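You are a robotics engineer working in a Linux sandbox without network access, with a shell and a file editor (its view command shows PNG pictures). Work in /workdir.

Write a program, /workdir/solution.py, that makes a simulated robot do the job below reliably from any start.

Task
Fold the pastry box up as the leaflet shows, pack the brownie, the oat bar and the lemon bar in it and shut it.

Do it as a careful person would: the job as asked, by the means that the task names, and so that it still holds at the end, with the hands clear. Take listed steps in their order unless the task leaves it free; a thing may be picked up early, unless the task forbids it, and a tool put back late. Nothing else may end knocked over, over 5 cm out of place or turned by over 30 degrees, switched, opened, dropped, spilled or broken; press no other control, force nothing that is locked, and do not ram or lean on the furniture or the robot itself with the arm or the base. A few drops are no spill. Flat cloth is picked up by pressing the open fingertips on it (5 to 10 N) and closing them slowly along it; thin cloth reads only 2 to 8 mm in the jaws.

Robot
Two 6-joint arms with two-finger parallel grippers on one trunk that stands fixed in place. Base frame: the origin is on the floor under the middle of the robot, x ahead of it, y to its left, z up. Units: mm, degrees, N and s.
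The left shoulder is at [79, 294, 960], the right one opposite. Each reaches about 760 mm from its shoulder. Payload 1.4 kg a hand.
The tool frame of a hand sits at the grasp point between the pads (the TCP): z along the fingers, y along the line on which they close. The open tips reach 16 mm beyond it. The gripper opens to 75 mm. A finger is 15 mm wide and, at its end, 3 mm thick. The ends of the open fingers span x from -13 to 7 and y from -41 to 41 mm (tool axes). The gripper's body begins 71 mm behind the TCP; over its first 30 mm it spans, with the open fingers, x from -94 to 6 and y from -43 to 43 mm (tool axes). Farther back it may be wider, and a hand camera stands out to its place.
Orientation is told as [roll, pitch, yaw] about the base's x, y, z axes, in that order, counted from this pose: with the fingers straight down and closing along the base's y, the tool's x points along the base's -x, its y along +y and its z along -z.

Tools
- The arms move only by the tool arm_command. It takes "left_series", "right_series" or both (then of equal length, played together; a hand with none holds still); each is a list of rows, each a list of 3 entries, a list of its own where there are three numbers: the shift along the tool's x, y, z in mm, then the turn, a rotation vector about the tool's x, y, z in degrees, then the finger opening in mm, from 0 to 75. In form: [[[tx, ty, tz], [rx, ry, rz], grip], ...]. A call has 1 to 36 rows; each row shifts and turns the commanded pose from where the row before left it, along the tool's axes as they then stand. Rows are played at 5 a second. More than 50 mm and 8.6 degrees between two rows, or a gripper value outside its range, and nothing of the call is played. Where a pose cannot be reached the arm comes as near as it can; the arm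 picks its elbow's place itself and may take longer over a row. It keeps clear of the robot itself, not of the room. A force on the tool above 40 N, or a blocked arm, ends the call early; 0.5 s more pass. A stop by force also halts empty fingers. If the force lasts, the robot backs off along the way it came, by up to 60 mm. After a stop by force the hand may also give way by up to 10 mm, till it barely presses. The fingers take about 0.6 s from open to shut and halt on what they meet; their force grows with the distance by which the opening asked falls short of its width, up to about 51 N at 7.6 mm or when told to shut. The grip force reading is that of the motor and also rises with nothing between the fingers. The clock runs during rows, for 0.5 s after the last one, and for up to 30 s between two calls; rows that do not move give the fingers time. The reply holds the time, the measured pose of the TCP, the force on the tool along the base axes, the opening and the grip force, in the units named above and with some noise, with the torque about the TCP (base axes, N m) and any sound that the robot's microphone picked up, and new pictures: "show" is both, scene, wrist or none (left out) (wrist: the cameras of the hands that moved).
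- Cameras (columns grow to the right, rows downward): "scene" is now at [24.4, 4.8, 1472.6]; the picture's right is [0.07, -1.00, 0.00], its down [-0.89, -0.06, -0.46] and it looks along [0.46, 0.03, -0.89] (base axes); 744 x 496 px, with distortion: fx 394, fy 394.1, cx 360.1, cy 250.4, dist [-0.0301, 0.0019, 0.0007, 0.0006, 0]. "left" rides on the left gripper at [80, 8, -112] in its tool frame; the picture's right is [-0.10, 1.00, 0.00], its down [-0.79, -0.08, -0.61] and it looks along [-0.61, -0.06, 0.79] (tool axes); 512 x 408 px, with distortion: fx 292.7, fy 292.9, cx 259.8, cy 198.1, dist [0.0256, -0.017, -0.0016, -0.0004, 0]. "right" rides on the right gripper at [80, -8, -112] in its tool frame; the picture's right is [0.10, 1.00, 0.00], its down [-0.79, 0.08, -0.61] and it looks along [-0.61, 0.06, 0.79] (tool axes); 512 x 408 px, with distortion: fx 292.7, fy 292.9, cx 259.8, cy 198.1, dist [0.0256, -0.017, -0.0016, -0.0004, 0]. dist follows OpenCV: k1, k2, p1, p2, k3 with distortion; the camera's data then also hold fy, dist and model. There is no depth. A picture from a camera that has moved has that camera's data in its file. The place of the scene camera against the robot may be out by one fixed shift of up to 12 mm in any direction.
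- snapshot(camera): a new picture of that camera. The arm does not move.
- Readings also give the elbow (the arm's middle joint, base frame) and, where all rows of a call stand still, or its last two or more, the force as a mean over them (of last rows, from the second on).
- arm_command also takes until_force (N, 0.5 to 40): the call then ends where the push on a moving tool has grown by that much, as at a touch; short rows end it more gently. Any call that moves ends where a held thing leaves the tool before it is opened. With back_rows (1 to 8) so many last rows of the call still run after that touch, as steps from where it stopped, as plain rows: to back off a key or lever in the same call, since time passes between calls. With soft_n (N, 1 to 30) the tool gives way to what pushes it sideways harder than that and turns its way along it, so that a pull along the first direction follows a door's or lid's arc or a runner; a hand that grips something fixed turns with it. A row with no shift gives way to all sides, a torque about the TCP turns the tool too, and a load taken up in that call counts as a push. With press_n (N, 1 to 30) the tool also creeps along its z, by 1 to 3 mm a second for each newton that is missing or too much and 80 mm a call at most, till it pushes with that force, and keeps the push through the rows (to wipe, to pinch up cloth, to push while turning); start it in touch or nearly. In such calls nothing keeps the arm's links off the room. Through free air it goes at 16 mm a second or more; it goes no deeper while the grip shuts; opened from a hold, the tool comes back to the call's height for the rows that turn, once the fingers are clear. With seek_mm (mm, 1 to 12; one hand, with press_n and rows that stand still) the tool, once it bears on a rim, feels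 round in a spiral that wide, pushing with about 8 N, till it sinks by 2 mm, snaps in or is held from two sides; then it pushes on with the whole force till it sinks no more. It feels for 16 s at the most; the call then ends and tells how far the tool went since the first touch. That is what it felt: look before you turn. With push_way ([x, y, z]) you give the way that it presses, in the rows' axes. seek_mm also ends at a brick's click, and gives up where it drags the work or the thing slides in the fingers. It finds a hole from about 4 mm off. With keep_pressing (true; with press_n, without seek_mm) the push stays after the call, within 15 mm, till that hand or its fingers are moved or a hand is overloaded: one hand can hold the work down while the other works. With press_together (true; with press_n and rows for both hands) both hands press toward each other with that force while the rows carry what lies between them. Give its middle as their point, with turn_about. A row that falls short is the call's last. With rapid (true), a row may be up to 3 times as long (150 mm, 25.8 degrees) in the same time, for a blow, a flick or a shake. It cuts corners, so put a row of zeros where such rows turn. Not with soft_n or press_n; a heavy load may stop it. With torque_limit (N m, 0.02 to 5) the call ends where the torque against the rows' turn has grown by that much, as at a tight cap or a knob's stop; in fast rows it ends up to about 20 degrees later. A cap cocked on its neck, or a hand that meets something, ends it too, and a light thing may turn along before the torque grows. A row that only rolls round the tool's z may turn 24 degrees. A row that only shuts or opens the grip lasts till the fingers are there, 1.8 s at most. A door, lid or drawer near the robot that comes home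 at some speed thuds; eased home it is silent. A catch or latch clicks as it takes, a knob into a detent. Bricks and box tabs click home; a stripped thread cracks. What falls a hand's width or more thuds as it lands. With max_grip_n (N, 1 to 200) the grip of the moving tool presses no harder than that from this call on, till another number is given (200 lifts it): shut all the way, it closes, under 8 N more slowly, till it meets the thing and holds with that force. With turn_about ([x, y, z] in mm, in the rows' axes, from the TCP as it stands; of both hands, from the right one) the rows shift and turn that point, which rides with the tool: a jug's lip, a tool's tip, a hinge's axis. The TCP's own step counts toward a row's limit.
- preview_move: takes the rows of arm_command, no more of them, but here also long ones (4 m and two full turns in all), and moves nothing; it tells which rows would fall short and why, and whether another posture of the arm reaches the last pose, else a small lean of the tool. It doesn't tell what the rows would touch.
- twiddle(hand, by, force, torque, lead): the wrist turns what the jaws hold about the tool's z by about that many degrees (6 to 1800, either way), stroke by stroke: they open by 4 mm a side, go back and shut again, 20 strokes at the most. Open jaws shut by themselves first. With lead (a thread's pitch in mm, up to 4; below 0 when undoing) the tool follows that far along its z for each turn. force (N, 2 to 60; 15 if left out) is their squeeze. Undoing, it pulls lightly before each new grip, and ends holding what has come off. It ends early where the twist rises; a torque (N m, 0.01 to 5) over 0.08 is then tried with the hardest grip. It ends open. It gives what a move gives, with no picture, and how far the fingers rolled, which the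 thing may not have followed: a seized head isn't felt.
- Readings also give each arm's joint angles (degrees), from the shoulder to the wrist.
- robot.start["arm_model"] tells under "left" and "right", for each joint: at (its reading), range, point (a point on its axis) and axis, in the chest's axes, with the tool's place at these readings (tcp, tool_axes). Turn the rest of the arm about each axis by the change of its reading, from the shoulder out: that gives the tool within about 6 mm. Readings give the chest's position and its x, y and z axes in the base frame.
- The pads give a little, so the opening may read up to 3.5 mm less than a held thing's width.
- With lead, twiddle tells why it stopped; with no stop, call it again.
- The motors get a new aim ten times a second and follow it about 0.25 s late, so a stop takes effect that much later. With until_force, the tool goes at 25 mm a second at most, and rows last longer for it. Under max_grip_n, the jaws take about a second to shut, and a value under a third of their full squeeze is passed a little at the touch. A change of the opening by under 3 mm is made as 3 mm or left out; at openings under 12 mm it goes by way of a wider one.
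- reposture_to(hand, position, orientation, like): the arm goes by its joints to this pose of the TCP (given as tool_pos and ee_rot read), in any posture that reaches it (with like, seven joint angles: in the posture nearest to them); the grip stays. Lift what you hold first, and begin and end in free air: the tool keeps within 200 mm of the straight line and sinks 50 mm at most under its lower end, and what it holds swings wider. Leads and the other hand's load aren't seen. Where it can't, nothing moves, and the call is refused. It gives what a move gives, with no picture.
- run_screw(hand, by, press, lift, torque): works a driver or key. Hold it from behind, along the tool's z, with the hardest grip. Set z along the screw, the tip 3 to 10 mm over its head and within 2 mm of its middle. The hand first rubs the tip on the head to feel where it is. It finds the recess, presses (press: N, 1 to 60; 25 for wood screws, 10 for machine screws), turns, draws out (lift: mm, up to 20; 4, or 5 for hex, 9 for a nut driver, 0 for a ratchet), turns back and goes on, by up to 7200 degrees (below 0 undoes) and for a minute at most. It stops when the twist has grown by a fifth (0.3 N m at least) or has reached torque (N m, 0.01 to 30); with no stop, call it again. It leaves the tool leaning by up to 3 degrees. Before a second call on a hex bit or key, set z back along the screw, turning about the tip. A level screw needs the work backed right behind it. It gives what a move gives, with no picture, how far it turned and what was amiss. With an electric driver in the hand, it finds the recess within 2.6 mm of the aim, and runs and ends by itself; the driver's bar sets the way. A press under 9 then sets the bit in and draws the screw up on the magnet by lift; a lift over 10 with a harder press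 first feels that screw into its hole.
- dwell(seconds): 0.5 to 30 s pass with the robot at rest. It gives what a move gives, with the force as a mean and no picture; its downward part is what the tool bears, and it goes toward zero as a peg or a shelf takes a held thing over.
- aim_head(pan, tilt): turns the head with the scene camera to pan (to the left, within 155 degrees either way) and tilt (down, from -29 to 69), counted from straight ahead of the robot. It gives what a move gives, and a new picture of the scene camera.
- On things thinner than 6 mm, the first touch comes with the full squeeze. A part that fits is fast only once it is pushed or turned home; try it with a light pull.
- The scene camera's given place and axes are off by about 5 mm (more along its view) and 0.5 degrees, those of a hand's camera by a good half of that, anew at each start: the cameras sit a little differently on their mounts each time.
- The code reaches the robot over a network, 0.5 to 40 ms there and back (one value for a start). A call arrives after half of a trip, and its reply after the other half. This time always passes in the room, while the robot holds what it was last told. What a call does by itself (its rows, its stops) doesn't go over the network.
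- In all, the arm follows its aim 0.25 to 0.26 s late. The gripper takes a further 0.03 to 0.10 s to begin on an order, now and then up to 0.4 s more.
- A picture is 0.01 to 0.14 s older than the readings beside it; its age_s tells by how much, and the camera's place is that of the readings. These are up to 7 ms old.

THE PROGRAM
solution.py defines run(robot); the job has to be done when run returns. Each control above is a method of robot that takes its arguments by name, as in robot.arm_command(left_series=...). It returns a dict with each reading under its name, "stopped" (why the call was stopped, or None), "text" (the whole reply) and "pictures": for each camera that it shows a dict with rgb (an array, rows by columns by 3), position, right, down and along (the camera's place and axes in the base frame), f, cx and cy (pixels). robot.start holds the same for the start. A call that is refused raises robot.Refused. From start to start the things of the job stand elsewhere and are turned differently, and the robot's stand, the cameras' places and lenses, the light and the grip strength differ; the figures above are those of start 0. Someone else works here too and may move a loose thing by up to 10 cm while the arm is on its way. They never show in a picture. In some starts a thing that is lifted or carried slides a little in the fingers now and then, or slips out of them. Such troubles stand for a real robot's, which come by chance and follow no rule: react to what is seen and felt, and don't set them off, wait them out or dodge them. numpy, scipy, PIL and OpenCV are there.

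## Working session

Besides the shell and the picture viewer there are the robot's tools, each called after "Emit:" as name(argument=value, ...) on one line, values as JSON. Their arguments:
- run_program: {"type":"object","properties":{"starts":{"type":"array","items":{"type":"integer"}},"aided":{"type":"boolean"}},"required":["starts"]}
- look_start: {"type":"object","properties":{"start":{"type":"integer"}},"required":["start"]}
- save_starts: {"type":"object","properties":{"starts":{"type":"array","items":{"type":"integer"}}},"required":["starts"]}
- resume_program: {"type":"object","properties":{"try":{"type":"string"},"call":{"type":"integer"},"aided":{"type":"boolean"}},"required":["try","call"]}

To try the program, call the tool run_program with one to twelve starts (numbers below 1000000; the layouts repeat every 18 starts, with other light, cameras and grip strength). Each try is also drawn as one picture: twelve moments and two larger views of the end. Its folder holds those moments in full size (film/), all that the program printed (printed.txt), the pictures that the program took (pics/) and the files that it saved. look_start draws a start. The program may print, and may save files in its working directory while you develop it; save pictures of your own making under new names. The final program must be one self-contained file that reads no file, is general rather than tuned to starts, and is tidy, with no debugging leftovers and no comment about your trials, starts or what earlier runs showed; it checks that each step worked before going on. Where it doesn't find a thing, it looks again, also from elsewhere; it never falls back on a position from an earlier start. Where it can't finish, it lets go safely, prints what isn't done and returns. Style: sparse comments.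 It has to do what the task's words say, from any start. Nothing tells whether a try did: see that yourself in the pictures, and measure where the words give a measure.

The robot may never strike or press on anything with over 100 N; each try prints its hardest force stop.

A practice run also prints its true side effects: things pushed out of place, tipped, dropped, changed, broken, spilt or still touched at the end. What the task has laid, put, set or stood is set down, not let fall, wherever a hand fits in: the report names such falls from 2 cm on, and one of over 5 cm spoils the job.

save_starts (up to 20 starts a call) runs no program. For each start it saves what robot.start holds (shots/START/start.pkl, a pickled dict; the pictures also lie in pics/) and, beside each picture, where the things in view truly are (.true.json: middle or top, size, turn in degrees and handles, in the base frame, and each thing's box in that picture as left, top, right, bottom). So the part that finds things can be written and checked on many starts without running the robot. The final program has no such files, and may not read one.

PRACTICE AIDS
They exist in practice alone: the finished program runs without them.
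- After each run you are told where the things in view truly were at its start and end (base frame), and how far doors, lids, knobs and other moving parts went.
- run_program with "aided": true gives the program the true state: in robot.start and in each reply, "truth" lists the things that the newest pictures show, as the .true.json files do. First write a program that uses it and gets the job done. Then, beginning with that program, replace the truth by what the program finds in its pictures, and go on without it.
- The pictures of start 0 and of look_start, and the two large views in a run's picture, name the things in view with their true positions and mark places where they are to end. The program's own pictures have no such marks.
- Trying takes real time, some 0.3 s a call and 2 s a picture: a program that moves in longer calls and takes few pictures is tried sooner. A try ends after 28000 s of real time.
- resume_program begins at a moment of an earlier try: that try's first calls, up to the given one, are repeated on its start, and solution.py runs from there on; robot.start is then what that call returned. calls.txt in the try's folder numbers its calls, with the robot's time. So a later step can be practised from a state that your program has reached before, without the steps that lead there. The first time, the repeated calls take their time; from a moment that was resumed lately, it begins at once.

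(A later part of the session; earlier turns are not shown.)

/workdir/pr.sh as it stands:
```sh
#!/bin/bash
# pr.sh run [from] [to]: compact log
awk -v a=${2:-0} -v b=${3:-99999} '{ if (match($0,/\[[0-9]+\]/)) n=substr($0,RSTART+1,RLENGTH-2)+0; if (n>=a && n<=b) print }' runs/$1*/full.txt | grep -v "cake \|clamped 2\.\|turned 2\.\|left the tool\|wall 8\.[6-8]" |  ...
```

```bash
cd /workdir && cat src/c_box.py src/e_find.py
```

```text
# ---------------------------------------------------------------- the box
# The box frame stands on the table under the base's middle, with y toward the lid.

def mirrored(half):
    return half + [(-x, y) for x, y in half[::-1]]


class Panel:
    """A panel in its own frame: x along its crease, y out over it, z = 0 in the middle of the card."""

    def __init__(self, parent, at, facing, outline):
        self.parent = parent
        self.seat = move(*at, 0 if parent else CARD / 2) @ turn(Z, facing)
        outline = np.array(outline, np.float32)
        if cv2.contourArea(outline, oriented=True) < 0:
            outline = outline[::-1].copy()
        self.outline = np.c_[outline, np.zeros(len(outline))]
        self.low, self.high = self.outline.min(0) - Z * CARD / 2, self.outline.max(0) + Z * CARD / 2
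        self.reach = self.high[1]
        hull = cv2.convexHull(outline)[:, 0].astype(float)
        self.normals = unit(np.roll(hull, -1, 0) - hull)[:, ::-1] * (1, -1)
        self.limits = (hull * self.normals).sum(1)

    def holds(self, P):
        return (P[..., :2] @ self.normals.T <= self.limits).all(-1)


def all_panels():
    panels = {
        'base': Panel(None, (0, 0), 0, mirrored([(91.3, -96.7), (91.3, 96.7)])),
        'front': Panel('base', (0, -96.7), 180, mirrored([(92.8, 0), (92.8, 55.3)])),
        'top': Panel('front', (0, 55.3), 0, mirrored([(88.5, 0), (88.5, 6.5)])),
        'inner': Panel('top', (0, 6.5), 0, mirrored([(88.5, 0), (85.7, 53.5), (70, 53.5), (68, 56.5), (36, 56.5), (34, 53.5)])),
        'back': Panel('base', (0, 96.7), 0, mirrored([(91.5, 0), (91.5, 55.2)])),
        'lid': Panel('back', (0, 55.2), 0, mirrored([(86.8, 0), (86.8, 182.1)])),
        'flap': Panel('lid', (0, 182.1), 0, mirrored([(82.8, 0), (71.2, 47.6)]))}
    for name, s in (('near', -1), ('far', 1)):
        panels[name + ' side'] = Panel('base', (s * 91.3, 0), -90 * s, mirrored([(93.5, 0), (93.5, 55.3)]))
        for ear, t, end in (('front', s, 59.9), ('back', -s, 58.2)):
            corners = [(3.2, 0), (53.3, 0), (53.3, 38.5), (44, end), (3.2, end)]
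            panels[f'{name} {ear} ear'] = Panel(name + ' side', (t * 93.5, 0), -90 * t, [(-t * x, y) for x, y in corners])
        corners = [(3.1, 0), (8.4, 11.8), (18.3, 24), (35.5, 36.2), (57.6, 47.4), (158.1, 47.4), (176.5, 0)]
        panels[name + ' wing'] = Panel('lid', (s * 86.8, 0), -90 * s, [(-s * x, y) for x, y in corners])
    return panels


PANELS = all_panels()
NAMES = list(PANELS)


def tipped(tilt):
    """The tray tipped over its front edge."""
    return move(0, -98.2, 0) @ turn(X, tilt) @ move(0, 98.2, 0)


def unfold(angles):
    """Each panel's pose in the box frame."""
    poses = {None: tipped(angles.get('tilt', 0))}
    for name, panel in PANELS.items():
        poses[name] = poses[panel.parent] @ panel.seat @ turn(X, angles.get(name, 0))
    del poses[None]
    return poses


SIDES = ('far side', 'near side')
EARS = ('far front ear', 'near front ear', 'far back ear', 'near back ear')
FRONT_PANELS = ('front', 'top', 'inner', *EARS[:2])
WALLS = FRONT_PANELS + SIDES + EARS[2:]
WINGS = ('near wing', 'far wing')
LID_PANELS = ('lid', 'flap', *WINGS)


def locked(angles):
    return angles.get('top', 0) == 90


def hinge(angles, name):
    return unfold({**angles, name: 0})[name]


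def with_children(names):
    family = set(names)
    for name, panel in PANELS.items():
        if panel.parent in family:
            family.add(name)
    return family


class Marks:
    """Points on panels, each with the direction across the edge or line that it lies on."""

    def __init__(self, segments, spacing=4):
        rows = []
        for name, a, b in segments:
            way = unit(np.subtract(b, a, dtype=float))
            for t in np.arange(2.5, math.dist(a, b) - 2.4, spacing):
                rows.append((NAMES.index(name), *(a + t * way), 0, 1, way[1], -way[0], 0, 0, 0, 0, 1, 0))
        rows = np.array(rows)
        self.panel, self.local = rows[:, 0].astype(int), rows[:, 1:].reshape(-1, 3, 4)

    def placed(self, angles, pick=slice(None)):
        """The points, their directions and their panels' normals, in the box frame."""
        poses = np.array(list(unfold(angles).values()))
        return np.einsum('nij,nkj->kni', poses[self.panel[pick], :3], self.local[pick])


EDGES = Marks([(name, a[:2], b[:2]) for name, p in PANELS.items() for a, b in zip(p.outline, np.roll(p.outline, -1, 0))])


def blank_lines():
    """Slots, slits and creases, each in the frame of the panel that has to lie flat for it to show as a dark line."""
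    flat = unfold({})
    for end, s in (('near', -1), ('far', 1)):
        for name, x0, y0, x1, y1 in (
                ('base', 36, -90, 70, -90), ('front', 0, -96.8, 88, -96.8), ('back', 0, 96.7, 88, 96.7), ('lid', 0, 151.9, 84, 151.9),
                ('flap', 0, 334, 80, 334), (end + ' side', 91.3, -85, 91.3, 85), (end + ' wing', 86.8, 165, 86.8, 325),
                (end + ' front ear', 93.6, -97, 93.6, -149), (end + ' front ear', 98, -93.5, 143, -93.5),
                (end + ' back ear', 93.2, 97, 93.2, 147), (end + ' back ear', 98, 93.4, 143, 93.4)):
            yield name, *apply(inv(flat[name]), [(s * x0, y0, 0), (s * x1, y1, 0)])[:, :2]


LINES = Marks(blank_lines())


def lying(angles):
    return set(NAMES) - with_children(name for name, angle in angles.items() if abs(angle) > 3)


def surface(angles, spacing=25):
    """Points all over the card, in the box frame."""
    points = [EDGES.placed(angles, slice(None, None, spacing // 4))[0]]
    for name, T in unfold(angles).items():
        panel = PANELS[name]
        grid = lattice(*(np.arange(a + 2, b, 1.6 * spacing) for a, b in zip(panel.low[:2], panel.high)))
        points.append(apply(T, np.vstack([panel.outline, grid[panel.holds(grid)]])))
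    return np.vstack(points)


def card_distance(eye, rays, angles):
    """How far along each ray from eye (box frame) it first meets the card."""
    first = np.full(len(rays), np.inf)
    for name, T in unfold(angles).items():
        start, way = apply(inv(T), eye), rays @ T[:3, :3]
        for face in (CARD / 2, -CARD / 2):
            t = (face - start[2]) / np.where(abs(way[:, 2]) < 1e-9, 1e-9, way[:, 2])
            hit = (t > 0) & PANELS[name].holds(start + t[:, None] * way)
            first = np.where(hit, np.minimum(first, t), first)
    return first


CAKES = {'brownie': vec(55, 55, 24), 'oat bar': vec(85, 45, 22), 'lemon bar': vec(70, 45, 21)}


# ---------------------------------------------------------------- the room

class Block:
    def __init__(self, T, low, high):
        self.T, self.into, self.low, self.high = T, inv(T), np.array(low, float), np.array(high, float)

    def distance(self, P):
        """Signed distance of points from the block."""
        beyond = abs(apply(self.into, P) - (self.high + self.low) / 2) - (self.high - self.low) / 2
        x, y, z = np.moveaxis(beyond, -1, 0)
        deepest = np.maximum(np.maximum(x, y), z)
        return np.where(deepest < 0, deepest, np.sqrt(np.maximum(x, 0) ** 2 + np.maximum(y, 0) ** 2 + np.maximum(z, 0) ** 2))

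    def hides(self, eye, P, rim=0):
        start = apply(self.into, eye)
        way = apply(self.into, P) - start + 1e-9
        a, b = (self.low - rim - start) / way, (self.high + rim - start) / way
        return np.minimum(a, b).max(-1).clip(0) < np.maximum(a, b).min(-1).clip(None, 1)


CHEST = Block(np.eye(4), (-100, -382, 797), (169, 382, 862))
NECK = Block(np.eye(4), (-70, -60, 860), (65, 60, 1600))
SHOULDERS = {side: Block(frame(shoulder_of(side)), (-48, -48, -100), (48, 48, 90)) for side in SIDE}
TABLE_SIZE = vec(1100, 700)
LEAFLET_SIZE, LEAFLET_LEAN = vec(420, 316), 33


def furniture(table):
    """What stands round the table, whose frame has x along its near edge to the right and y away from that edge."""
    half = TABLE_SIZE[0] / 2
    return [Block(table, (half, -2000, -700), (half + 500, 2000, 1500)),
            Block(table, (-half - 900, -2000, -700), (-half - 20, 2000, 330)),
            Block(table, (-half, 470, -100), (half, 1000, 150))]


def leaflet_block(foot):
    return Block(foot @ turn(X, 90 - LEAFLET_LEAN), (-LEAFLET_SIZE[0] / 2, 0, -150), (LEAFLET_SIZE[0] / 2, LEAFLET_SIZE[1], 0))


def cake_block(name, T):
    return Block(T, CAKES[name] * (-0.5, -0.5, 0), CAKES[name] * (0.5, 0.5, 1))
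# ---------------------------------------------------------------- finding the box

def find_box(views, angles, guess=None):
    """The box's pose, from laying its outline over the card's colour as seen from above."""
    plan = Plan(views)
    light, tint = plan.shade[..., 0], plan.shade[..., 1]
    near = plan.seen & (norm(plan.points - (400, 0, TABLE)) < 380) & (light > 3.9)
    grey, brown = np.percentile(tint[near], [25, 93])
    card = np.clip((tint - grey) / (brown - grey), 0, 1)
    card[light < np.median(light[near & (card > 0.8)]) - 0.9] = 0.2
    card = np.where(plan.seen, card - 0.35, 0).astype(np.float32)
    eye, half = origin(views[0].T), 115
    centre = vec(400, 0, TABLE) if guess is None else origin(guess)
    far = norm(plan.points - centre)[half:-half, half:-half] > (450 if guess is None else 180)
    peaks = []
    for yaw in np.arange(0, 360, 3) if guess is None else yaw_of(guess) + np.arange(-45, 46, 3):
        shape = np.zeros((2 * half + 1,) * 2, np.uint8)
        for name, T in unfold(angles).items():
            P = apply(on_table(*centre[:2], yaw) @ T, PANELS[name].outline)
            P = eye + (P - eye) * (TABLE - eye[2]) / (P[:, 2:] - eye[2])
            cv2.fillPoly(shape, [np.round((P - centre)[:, :2] / plan.CELL + half).astype(np.int32)], 1)
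        ring = cv2.dilate(shape, np.ones((13, 13), np.uint8)) - shape
        score = cv2.matchTemplate(card, (shape / shape.sum() - ring / ring.sum()).astype(np.float32), cv2.TM_CCORR)
        score[far] = -1
        _, peak, _, (i, j) = cv2.minMaxLoc(score)
        peaks.append((peak, *plan.points[j + half, i + half, :2], yaw))

    def best_fit(boxes):
        return max((fit_box(views[:1], box, angles, reaches=(12, 8, 4, 3)) for box in boxes), key=lambda fit: fit[2] - 0.3 * fit[3])[0]

    starts = []
    while peaks and len(starts) < 4:
        _, x, y, yaw = max(peaks)
        starts.append(on_table(x, y, yaw))
        peaks = [peak for peak in peaks if abs(wrap(peak[3] - yaw)) > 20]
    return best_fit(best_fit(starts) @ move(vec(0, 0, 0, 0, 0, 30, -30), vec(0, 30, -30, 60, -60, 0, 0), 0))


class Match:
    """Where the box's outline (and the lines on its lying panels) show within reach pixels of where they are expected.

    T is the camera's pose in the box frame.
    """

    def __init__(self, view, T, angles, reach, lines=False, names=NAMES):
        self.view, self.expected, self.parts = view, 0, []
        self.steps = np.arange(-reach, reach + 0.01, 0.5)
        for marks, panels in (EDGES, names), (LINES, lying(angles) if lines else ()):
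            pick = np.flatnonzero(np.isin(marks.panel, [NAMES.index(n) for n in panels]))
            P, out, normal = marks.placed(angles, pick)
            seen = view.sees(apply(view.T @ inv(T), P)) & view.inside(view.pixels(P, T), 6)
            if seen.sum() > 2:
                self.add(marks, T, angles, pick[seen], P[seen], out[seen], normal[seen])

    def add(self, marks, T, angles, pick, P, out, normal):
        view = self.view
        uv = view.pixels(P, T)
        along = view.pixels(P + np.cross(normal, out), T) - uv
        n = unit(along[:, ::-1] * (1, -1) + 1e-9)
        scale = ((view.pixels(P + out, T) - uv) * n).sum(1)
        n *= np.where(scale < 0, -1, 1)[:, None]
        lift = np.full(len(P), CARD / 2)
        if marks is EDGES:
            lift *= np.sign(((view.pixels(P + normal, T) - uv) * n).sum(1))
        uv = view.pixels(P + lift[:, None] * normal, T)
        if marks is EDGES:
            def covered(d):
                return np.isfinite(card_distance(origin(T), view.rays(uv + d * n, T), angles))

            keep = ~covered(1.5) & ~covered(4) & ~covered(8) & covered(-3)
            pick, lift, uv, n, along = (a[keep] for a in (pick, lift, uv, n, along))
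            self.expected += len(pick)
            gain, least = self.edge_gain(uv, n), 0.2
        else:
            bare = card_distance(origin(T), unit(P - origin(T)), angles) > norm(P - origin(T)) - 6
            gain, least = self.line_gain(uv, n, np.maximum(2.5, 4 * abs(scale))[:, None]) * bare[:, None], 0.025
        k, i = gain.argmax(1), np.arange(len(pick))
        ok = (gain[i, k] > least) & (k > 0) & (k < len(self.steps) - 1)
        k = np.clip(k, 1, len(self.steps) - 2)
        a, b, c = gain[i, k - 1], gain[i, k], gain[i, k + 1]
        found = uv + n * (self.steps[k] + 0.25 * (a - c) / np.minimum(a - 2 * b + c, -1e-6))[:, None]
        weight = np.sqrt(np.minimum(norm(along) / 0.5, 1)) * (1 if marks is EDGES else 0.5)
        self.parts.append((marks, pick[ok], lift[ok], found[ok], n[ok] * weight[ok, None]))

    def profile(self, image, uv, n, offset):
        return sample(image, uv[:, None] + (self.steps + offset)[..., None] * n[:, None])

    def edge_gain(self, uv, n):
        (warm_in, warm_out), (red_in, red_out), (tint_in, tint_out) = (
            [self.profile(image, uv, n, s * d) for s in (-1, 1)]
            for image, d in ((self.view.warm, 1), (self.view.red, 3), (self.view.tint, 3)))
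        return (warm_in - warm_out) / (0.35 * red_in + 8) * (red_out > 0.3 * red_in) * (tint_in - tint_out > 0.22)

    def line_gain(self, uv, n, width):
        left, a, b, c, right = (self.profile(self.view.red, uv, n, d * width) for d in (-1, -0.25, 0, 0.25, 1))
        tint = np.minimum(*(self.profile(self.view.tint, uv, n, d * width) for d in (-1, 1)))
        on_card = tint > np.median(sample(self.view.tint, uv)) - 0.2
        return ((left + right) / 2 - (a + b + c) / 3) / (np.minimum(left, right) + 1) * on_card

    def errors(self, T, angles):
        errors = [np.zeros(0)]
        for marks, pick, lift, found, n in self.parts:
            P, _, normal = marks.placed(angles, pick)
            errors.append(((self.view.pixels(P + lift[:, None] * normal, T) - found) * n).sum(1))
        return np.concatenate(errors)


def fit_box(views, box, angles, loose=None, spread=(30, 30, 10), reaches=(8, 5, 3, 3)):
    """Fits the box's place and the loose angles (name: how far off it may be) to the views.

    Gives the pose, the angles, and how many of the outline's points agree and were to be seen.
    """
    loose = loose or {}

    def state(x):
        changed = {name: angles.get(name, 0) + d for name, d in zip(loose, x[3:])}
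        return move(x[0], x[1], 0) @ box @ turn(Z, x[2]), {**angles, **changed}

    def errors(x):
        pose, folds = state(x)
        return np.concatenate([m.errors(inv(pose) @ m.view.T, folds) / m.view.slop for m in matches])

    x = np.zeros(3 + len(loose))
    for reach in reaches:
        pose, folds = state(x)
        matches = [Match(v, inv(pose) @ v.T, folds, reach * v.slop) for v in views]
        x = solve(errors, np.r_[spread, list(loose.values())], reach / 4, x)
    return *state(x), int((abs(errors(x)) < 1.3).sum()), sum(m.expected for m in matches)


def best_angles(views, box, angles, name, spread):
    """Sets one angle to what the views bear out most, within twice its spread."""
    def support(change):
        folds = {**angles, name: angles.get(name, 0) + change}
        matches = [Match(v, inv(box) @ v.T, folds, 4 * v.slop, names=with_children([name])) for v in views]
        errors = np.concatenate([m.errors(inv(box) @ m.view.T, folds) / m.view.slop for m in matches])
        return np.exp(-(errors / 2.5) ** 2).sum() - 0.3 * sum(m.expected for m in matches) - 3 * (change / spread) ** 2

    return {**angles, name: angles.get(name, 0) + max(np.arange(-2 * spread, 2 * spread + 1, 4), key=support)}


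def locate_camera(view, T, angles, reaches=(28, 28, 14, 7, 3)):
    """The camera's pose over the box from the guess T, the whitening matrix of its error, and the number of points used."""
    x, firm = np.zeros(6), lying(angles).union(WALLS if locked(angles) else ())
    for reach in reaches:
        match = Match(view, T @ nudge(x), angles, reach, True, firm)
        x = solve(lambda y: match.errors(T @ nudge(y), angles), [12] * 3 + [4] * 3, reach / 4, x)
    T = T @ nudge(x)
    e = match.errors(T, angles)
    J = np.array([(match.errors(T @ nudge(d), angles) - e) / 1e-3 for d in np.eye(6) * 1e-3]).T[abs(e) < 0.7]
    cover = np.linalg.inv(J.T @ J / 0.8 ** 2 + 1e-4 * np.eye(6))
    if view.read is not None:
        cover += np.diag([0.45 ** 2] * 3 + [0.12 ** 2] * 3)
    return T, np.linalg.inv(np.linalg.cholesky(cover)), len(J)


# ---------------------------------------------------------------- finding the other things

def near_to(shade, wanted, tolerance):
    return np.exp(-0.5 * (((shade - wanted) / tolerance) ** 2).sum(-1) ** 2)


def find_table(plan, box):
    """The table's frame and the shade of its top."""
    P = apply(inv(box), plan.points)
    beside = np.maximum(abs(P[..., 0]) - 147, abs(P[..., 1] - 85) - 297)
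    close = plan.seen & (beside > -20) & (beside < 60)
    ring = plan.shade[close]
    grey = ring[near_to(ring[::5, None], ring[::5], (0.15, 0.03, 0.02)).sum(1).argmax() * 5]
    shade = cv2.GaussianBlur(plan.shade, (0, 0), 1)
    even = (np.hypot(*np.gradient(shade[..., 0])) < 0.022) & (near_to(shade, grey, (0.32, 0.05, 0.035)) > 0.4)
    _, parts = cv2.connectedComponents(cv2.erode((even & plan.seen).astype(np.uint8), None), connectivity=4)
    top = cv2.dilate((np.isin(parts, parts[close]) & (parts > 0)).astype(np.float32), None, iterations=3)
    known = cv2.erode((plan.seen & (beside > 0)).astype(np.float32), None, iterations=3)
    top, other = cv2.blur(top, (3, 3)), cv2.blur(known * (1 - top), (3, 3))
    w, d = TABLE_SIZE
    corners = np.array([(-w / 2, 0), (w / 2, 0), (w / 2, d), (-w / 2, d)])
    rim = Marks([('base', a, b) for a, b in zip(corners, np.roll(corners, -1, 0))], 25).local[..., :3]
    area = lattice(np.arange(-w / 2 + 40, w / 2, 85), np.arange(40, d, 88))

    def score(x, band=9):
        T = on_table(*x.T)
        inner, outer = (apply(T, rim[:, 0] + s * band * rim[:, 1]) for s in (-1, 1))
        edges = plan.read(top, inner) * (plan.read(other, outer) - plan.read(top, outer))
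        return edges.sum(1) + plan.read(top, apply(T, area)).sum(1)

    found = []
    for yaw in yaw_of(box) - 90 + np.arange(-48, 49, 3):
        x = apply(on_table(*origin(box)[:2], yaw), lattice(np.arange(-300, 300, 20), np.arange(-380, -40, 20)))
        x[:, 2] = yaw
        scores = score(x, 18)
        found.append((scores.max(), *x[scores.argmax()]))
    return on_table(*search(score, max(found)[1:], (12, 12, 2), 150)[0]), grey


def find_leaflet(plan, eye, table, grey):
    """The frame at the middle of the leaflet's foot."""
    d = plan.shade - grey
    white = np.clip((d[..., 0] - 0.25) / 0.2, 0, 1) * (d[..., 1] < 0.2)
    worth = np.where(plan.seen, white - 0.5, 0)
    x, y, _ = lattice(np.arange(-236, 237, 8), np.arange(-28, 150, 8)).T
    depth = np.minimum(LEAFLET_SIZE[0] / 2 - abs(x), y)
    x, y, sign = (a[depth < 30] for a in (x, y, np.sign(depth)))
    face = apply(turn(X, 90 - LEAFLET_LEAN), vec(x, y, 0))

    def pose(x):
        return table @ move(x[..., 0], x[..., 1], 0) @ turn(Z, x[..., 2])

    def score(x):
        P = apply(pose(x), face)
        return plan.read(worth, eye + (P - eye) * (TABLE - eye[2]) / (P[..., 2:] - eye[2])) @ sign

    return pose(search(score, vec(0, 420, 0), (70, 45, 9), 400, 14)[0])


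# Against the table's grey: brightness, logarithm of the saturation and hue, then their tolerances.
CAKE_TONES = {'brownie': ((-0.8, -0.82, 33), (0.9, 0.78, 10)), 'oat bar': ((0.1, 0.05, 19), (0.95, 0.38, 6.5)),
              'lemon bar': ((0.5, -0.3, 9.5), (0.75, 1, 5))}
CRUST_TONE = (-0.15, -0.15, 16.5), (0.6, 0.3, 5)


def likeness(shade, name, crust=False):
    """How like a cake's colour the shades are, which count from the table's."""
    light, a, b = np.moveaxis(shade, -1, 0)
    hue = atand(b, a)  # overexposed yellow reads low
    tone = vec(light, np.log(np.hypot(a, b) + 1e-3), np.where(hue > -25, np.maximum(hue, 8.5), hue))
    like = near_to(tone, *CAKE_TONES[name])
    return np.maximum(like, near_to(tone, *CRUST_TONE)) if crust and name == 'lemon bar' else like


def shade_at(view, P):
    return shade_of(sample(view.colour, view.pixels(P)))


def spot_cake(views, name, grey, allowed):
    """The place that is most like a cake among the allowed ones, and the view that shows it best."""
    plan = Plan(views, 0.7 * CAKES[name][2])
    like = likeness(plan.shade - grey, name) * plan.seen * allowed(plan.points)
    blob = cv2.blur(like, (9, 9)) - 0.7 * cv2.blur(like, (31, 31))
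    centre = plan.points[np.unravel_index(blob.argmax(), blob.shape)]
    view = max(views, key=lambda v: v.sees(centre + lattice((-35, 0, 35), (-35, 0, 35))).sum())
    return view, on_table(*centre[:2], 0)


def fit_cake(view, name, grey, guess, spread, behind):
    """Lays a cake's silhouette over its colour near the guess; behind tells which points the card hides.

    Gives the pose of its foot, how well the silhouette stands out, and the share of it that is in view.
    """
    half, eye = (CAKES[name] - (1, 1, 2)) / 2, origin(view.T)
    centre = apply(guess, Z * half[2])
    across = attitude(atand(*(centre - eye)[1::-1]), np.degrees(np.arccos(unit(eye - centre)[2])))
    P = apply(frame(centre) @ across, lattice(np.arange(-70, 71, 2), np.arange(-70, 71, 2)))
    P = P[norm(P - centre) < 71]
    ahead = P + (P - eye) * np.minimum((centre[2] - P[:, 2:]) / np.minimum(P[:, 2:] - eye[2], -1), 0)
    seen = view.sees(ahead) & ~behind(ahead)
    like = likeness(shade_at(view, P) - grey, name, True)

    def pose(x):
        return guess @ move(x[..., 0], x[..., 1], 0) @ turn(Z, x[..., 2])

    def inside(x, half=half, middle=half[2]):
        block = inv(pose(x) @ up(middle + x[:, 3]))
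        start = apply(block, eye)[:, None]
        way = apply(block, P) - start + 1e-9
        a, b = (-half - start) / way, (half - start) / way
        return np.clip((np.maximum(a, b).min(-1) - np.minimum(a, b).max(-1)) * norm(way) / 4 + 0.5, 0, 1)

    spread = vec(*spread, 2.5)
    x, _ = search(lambda x: inside(x) @ ((like - 0.35) * seen) - ((x / spread) ** 2) @ (1, 1, 1, 5), np.zeros(4), spread, 60, 14)
    (fitted, guessed), wider = inside(np.array([x, 0 * x])), inside(x[None], half + (12, 12, 3))[0]
    fitted, guessed, ring = (area / (area.sum() + 1e-9) for area in (fitted, guessed, wider - fitted))
    return pose(x), (fitted - ring) @ (like * seen), max(fitted @ seen, guessed @ seen)
```

```bash
cd /workdir && cat dev.py ed.py pq.sh build.py
```

```text
# development wrapper: call counter, truth, checkpoints
import sys,pickle,os,time
sys.path.insert(0,'/workdir')
import core
from core import *
np.set_printoptions(precision=1,suppress=True,linewidth=200)
class Counted:
    def __init__(s,robot,n=0): s.r=robot; s.n=n; s.start=robot.start; s.Refused=robot.Refused; s.truth={}; s.fresh=[]; s.job=None; s.log=open('log.pkl','wb'); s.take(robot.start)
    def take(s,r):
        for t in r.get('truth') or []: s.truth[t['name'].replace('pastry box ','')]=t
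        if r.get('truth'): s.fresh=[t['name'].replace('pastry box ','') for t in r['truth']]
    def __getattr__(s,k):
        f=getattr(s.r,k)
        def g(**a):
            s.n+=1
            try: r=f(**a)
            except s.Refused as e: print('  [%d] REFUSED'%s.n,k,e); s.n-=1; raise
            s.take(r)
            J=s.job; pickle.dump((s.n,k,a,{x:v for x,v in r.items() if x not in ('pictures','text','truth')},J and {x:h.command for x,h in J.hands.items()}),s.log); s.log.flush()
            for k2 in r:
                if not k2.startswith(('left','right','chest','head pan','time','text','pictures','truth','stop','taken')) or (k2=='stopped' and r[k2]): print('  [%d]'%s.n,k2,str(r[k2]).replace('the commanded pose is now the measured one','').replace('stopped in ','')[:110])
            for l in r['text'].split('\n'):
                if l.split(':')[0] not in r and 'joints allow' not in l and l.strip(): print('  [%d] TEXT'%s.n,l[:200])
            return r
        return g
def fmt(w):
    if isinstance(w,np.ndarray) and w.shape==(4,4): return '(%.1f %.1f %.0f y%.1f)'%(*origin(w)-(0,0,740),yaw_of(w))
    if isinstance(w,dict): return '{'+' '.join(f'{k}={fmt(v)}' for k,v in w.items())+'}'
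    return '%.1f'%w if isinstance(w,(float,np.floating)) else str(w)
SHORT={'front':'front wall','top':'wall top','inner':'inner wall','back':'back wall','lid':'lid','flap':'lid flap'}
for a,b in (('near','left'),('far','right')): SHORT.update({a+' side':b+' side',a+' front ear':b+' front ear',a+' back ear':b+' back ear',a+' wing':b+' lid wing'})
def tangles(r,fresh=False): return {k:r.truth[v]['now'] for k,v in SHORT.items() if v in r.truth and 'now' in r.truth[v] and (not fresh or v in r.fresh)}
def tbox(r):
    t=r.truth.get('pastry box'); return None if t is None else on_table(*t['centre'][:2],t['yaw'])
def pack_view(v):
    d={k:x for k,x in v.__dict__.items() if k not in ('rgb','colour','red','warm','tint')}; d['png']=cv2.imencode('.png',v.rgb)[1]; return d
def unpack_view(d):
    v=View(dict(rgb=cv2.imdecode(d['png'],1),right=X,down=Y,along=Z,position=(0,0,0),f=1,cx=0,cy=0)); v.__dict__.update(d); return v
def note(s,*w):
    r=s.robot
    if w[0]=='observe':
        _,box,ang,agree,expected,views=w; tb=tbox(r); ta=tangles(r)
        pickle.dump(dict(views=[pack_view(v) for v in views],before=s.box,angles=dict(s.angles),box=box,found=ang,tbox=tb,tangles=ta,fresh=tangles(r,True)),open('obs_%04d.pkl'%r.n,'wb'))
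        w=('observe',box,'%d/%d'%(agree,expected),*['%s %.0f>%.0f (%.0f)'%(k,s.angles.get(k,0),v,ta.get(k,np.nan)) for k,v in ang.items()])
        if tb is not None: w+=('err',np.r_[origin(box)[:2]-origin(tb)[:2],wrap(yaw_of(box)-yaw_of(tb))])
    if w[0]=='close':
        pickle.dump(dict(view=pack_view(w[-1]),name=w[1],near=s.cakes[w[1]],found=w[2],truth=r.truth.get(w[1])),open('close_%04d.pkl'%r.n,'wb')); w=w[:-1]
    if w[0]=='still': pickle.dump(dict(view=pack_view(w[-1]),name=w[1],near=s.cakes[w[1]]),open('still_%04d.pkl'%r.n,'wb')); w=w[:-1]
    if w[0] in ('close','cake') and w[1] in r.truth: t=r.truth[w[1]]; w+=('true',np.array(t['centre'][:2]),t['yaw'])
    if w[0]=='sure' and w[1]<1.5 and w[3]>0.8*w[4]: return
    if w[0]=='calibrated': w=w[:-1]
    print('[%d]'%r.n,*map(fmt,w),flush=True)
core.Surveyor.note=note
def save(name,J):
    r,rd=J.robot,J.reading; J.robot=None; J.reading={k:v for k,v in rd.items() if k!='pictures'}
    pickle.dump((r.n,J.__dict__,r.truth),open(name+'.pkl','wb')); J.robot,J.reading=r,rd; print('CHECKPOINT',name,'call',r.n)
def load(path,robot,cls=None):
    n,d,truth=pickle.load(open(f'/workdir/runs/{path}.pkl','rb')); cls=cls or getattr(core,'Job',Surveyor); J=cls.__new__(cls); J.__dict__.update(d); J.robot=Counted(robot,n); J.robot.truth={**truth,**J.robot.truth}; J.robot.job=J; return J
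def quiet(J): J.robot.aim_head(pan=150,tilt=-25)
def begin(robot,cls=None):
    J=(cls or getattr(core,'Job',Planner))(Counted(robot)); J.robot.job=J; return J
def calls(path):
    f=open('/workdir/runs/'+path+'/log.pkl','rb'); out=[]
    while True:
        try: out.append(pickle.load(f))
        except EOFError: return out
_settle=Rig.settle
def settle(s,side):
    c=s.hands[side].command; d,a=apart(c,read_pose(s.reading,side))
    if d>6 or a>2:
        q=joints_for(side,c); S=arm_spheres(side,q,s.opening(side)); g=CHEST.distance(S[:-3])-RADII[:-3]
        print('  [%d] HELD'%s.robot.n,side,'%.1f %.1f'%(d,a),'q',q,'dq',np.delete(s.reading[side+'_joint angles'],2)-q,'tip',apply(c,TIP),'chest',g.argmin(),g.min().round(),'F',s.reading[side+'_ft_force'])
    _settle(s,side)
Rig.settle=settle
_adv=core.Job.advance
def advance(s):
    if hasattr(s.robot,'truth'):
        r,rd=s.robot,s.reading; s.robot=None; s.reading={k:v for k,v in rd.items() if k!='pictures'}; d=dict(s.__dict__); d['last_view']=pack_view(s.last_view)
        d['hands']={k:copy.copy(h) for k,h in s.hands.items()}
        for h in d['hands'].values(): h.tips=[]
        pickle.dump((r.n,d,r.truth),open('ck%04d.pkl'%r.n,'wb')); s.robot,s.reading=r,rd
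        ta=tangles(r); bad={k:'%.0f/%.0f'%(s.angles.get(k,0),v) for k,v in ta.items() if abs(s.angles.get(k,0)-v)>9}
        if bad: print('  off:',bad)
    return _adv(s)
core.Job.advance=advance
def resume(path,robot):
    J=load(path,robot)
    if isinstance(J.last_view,dict): J.last_view=unpack_view(J.last_view)
    return J
def go(robot,path=None,stop=4):
    J=resume(path,robot) if path else begin(robot)
    if path: J.survey=lambda:None
    count=[0]
    def note2(*w):
        note(J,*w)
        if w[0]=='TROUBLE':
            count[0]+=1
            if count[0]>=stop: raise SystemError('enough')
    core.Surveyor.note=lambda s,*w:note2(*w)
    if path:
        del J.survey; core.Surveyor.survey=lambda s:None
    try: J.work(); print('ALL DONE')
    except (Failed,SystemError) as e: print('GAVE UP',e)
    except Exception:
        import traceback; print('CRASH',traceback.format_exc()[-900:])
    print('final',{k:round(v) for k,v in tangles(J.robot).items()}); quiet(J)

CHEAT=[False]
_obs=core.Surveyor.observe
def observe(s,loose=None,views=()):
    _obs(s,loose,views)
    if CHEAT[0] and hasattr(s.robot,'truth'):
        for k,v in tangles(s.robot,True).items():
            if k in (loose or {}) and abs(s.angles.get(k,0)-v)>6: print('  CHEAT',k); s.angles={**s.angles,k:v}
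core.Surveyor.observe=observe
def spy(J,*names):
    J.robot.snapshot(camera='scene'); t=tangles(J.robot); return ' '.join('%s=%.0f'%(k,t.get(k,np.nan)) for k in names)
def trace(J,side,*names):
    """prints the truth after every move"""
    play=Rig.play
    def p(s,*a,**k):
        try: play(s,*a,**k)
        finally:
            T=inv(s.box)@s.pose(side); print('   [%d]'%s.robot.n,spy(s,*names),'tip',apply(T,TIP),'o %.1f g %.1f'%(s.opening(side),s.squeeze(side)),np.round(s.reading[side+'_ft_force']))
    Rig.play=p
def one(robot,path):
    J=resume(path,robot); return J
def to_file(): sys.stdout=open('full.txt','w',buffering=1)
_go=go
def go(*a): to_file(); _go(*a)
import glob
def path(f): return glob.glob('/workdir/src/'+f+'_*.py')[0]
def sub(f,a,b,n=1):
    f=path(f); s=open(f).read(); assert a in s,(f,a[:70]); open(f,'w').write(s.replace(a,b,n))
def between(f,a,b,new):
    f=path(f); s=open(f).read(); i=s.index(a); j=s.index(b,i) if b else len(s); open(f,'w').write(s[:i]+new+s[j:])
#!/bin/bash
# pq.sh run [from] [to]: only steps, angles and troubles
./pr.sh "$@" | grep -v "rubbed\|sure by\|calibrated\|squeezed\|follow 0\|follow 1\|clamped 1\|turned 1\|pressed\|wall 9\|lowered\|heard\|HELD" | sed -E 's/ err \[.*//; s/; the commanded.*//; s/\(the readings.*//; s/ 0 y/ y/g' | grep -v "obs [0-9/]*$" | cut -c1-125
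import glob,sys
src='\n\n'.join(open(f).read() for f in sorted(glob.glob('/workdir/src/*.py')))
open('/workdir/core.py','w').write(src)
if len(sys.argv)>1: open('/workdir/solution.py','w').write(src)
```

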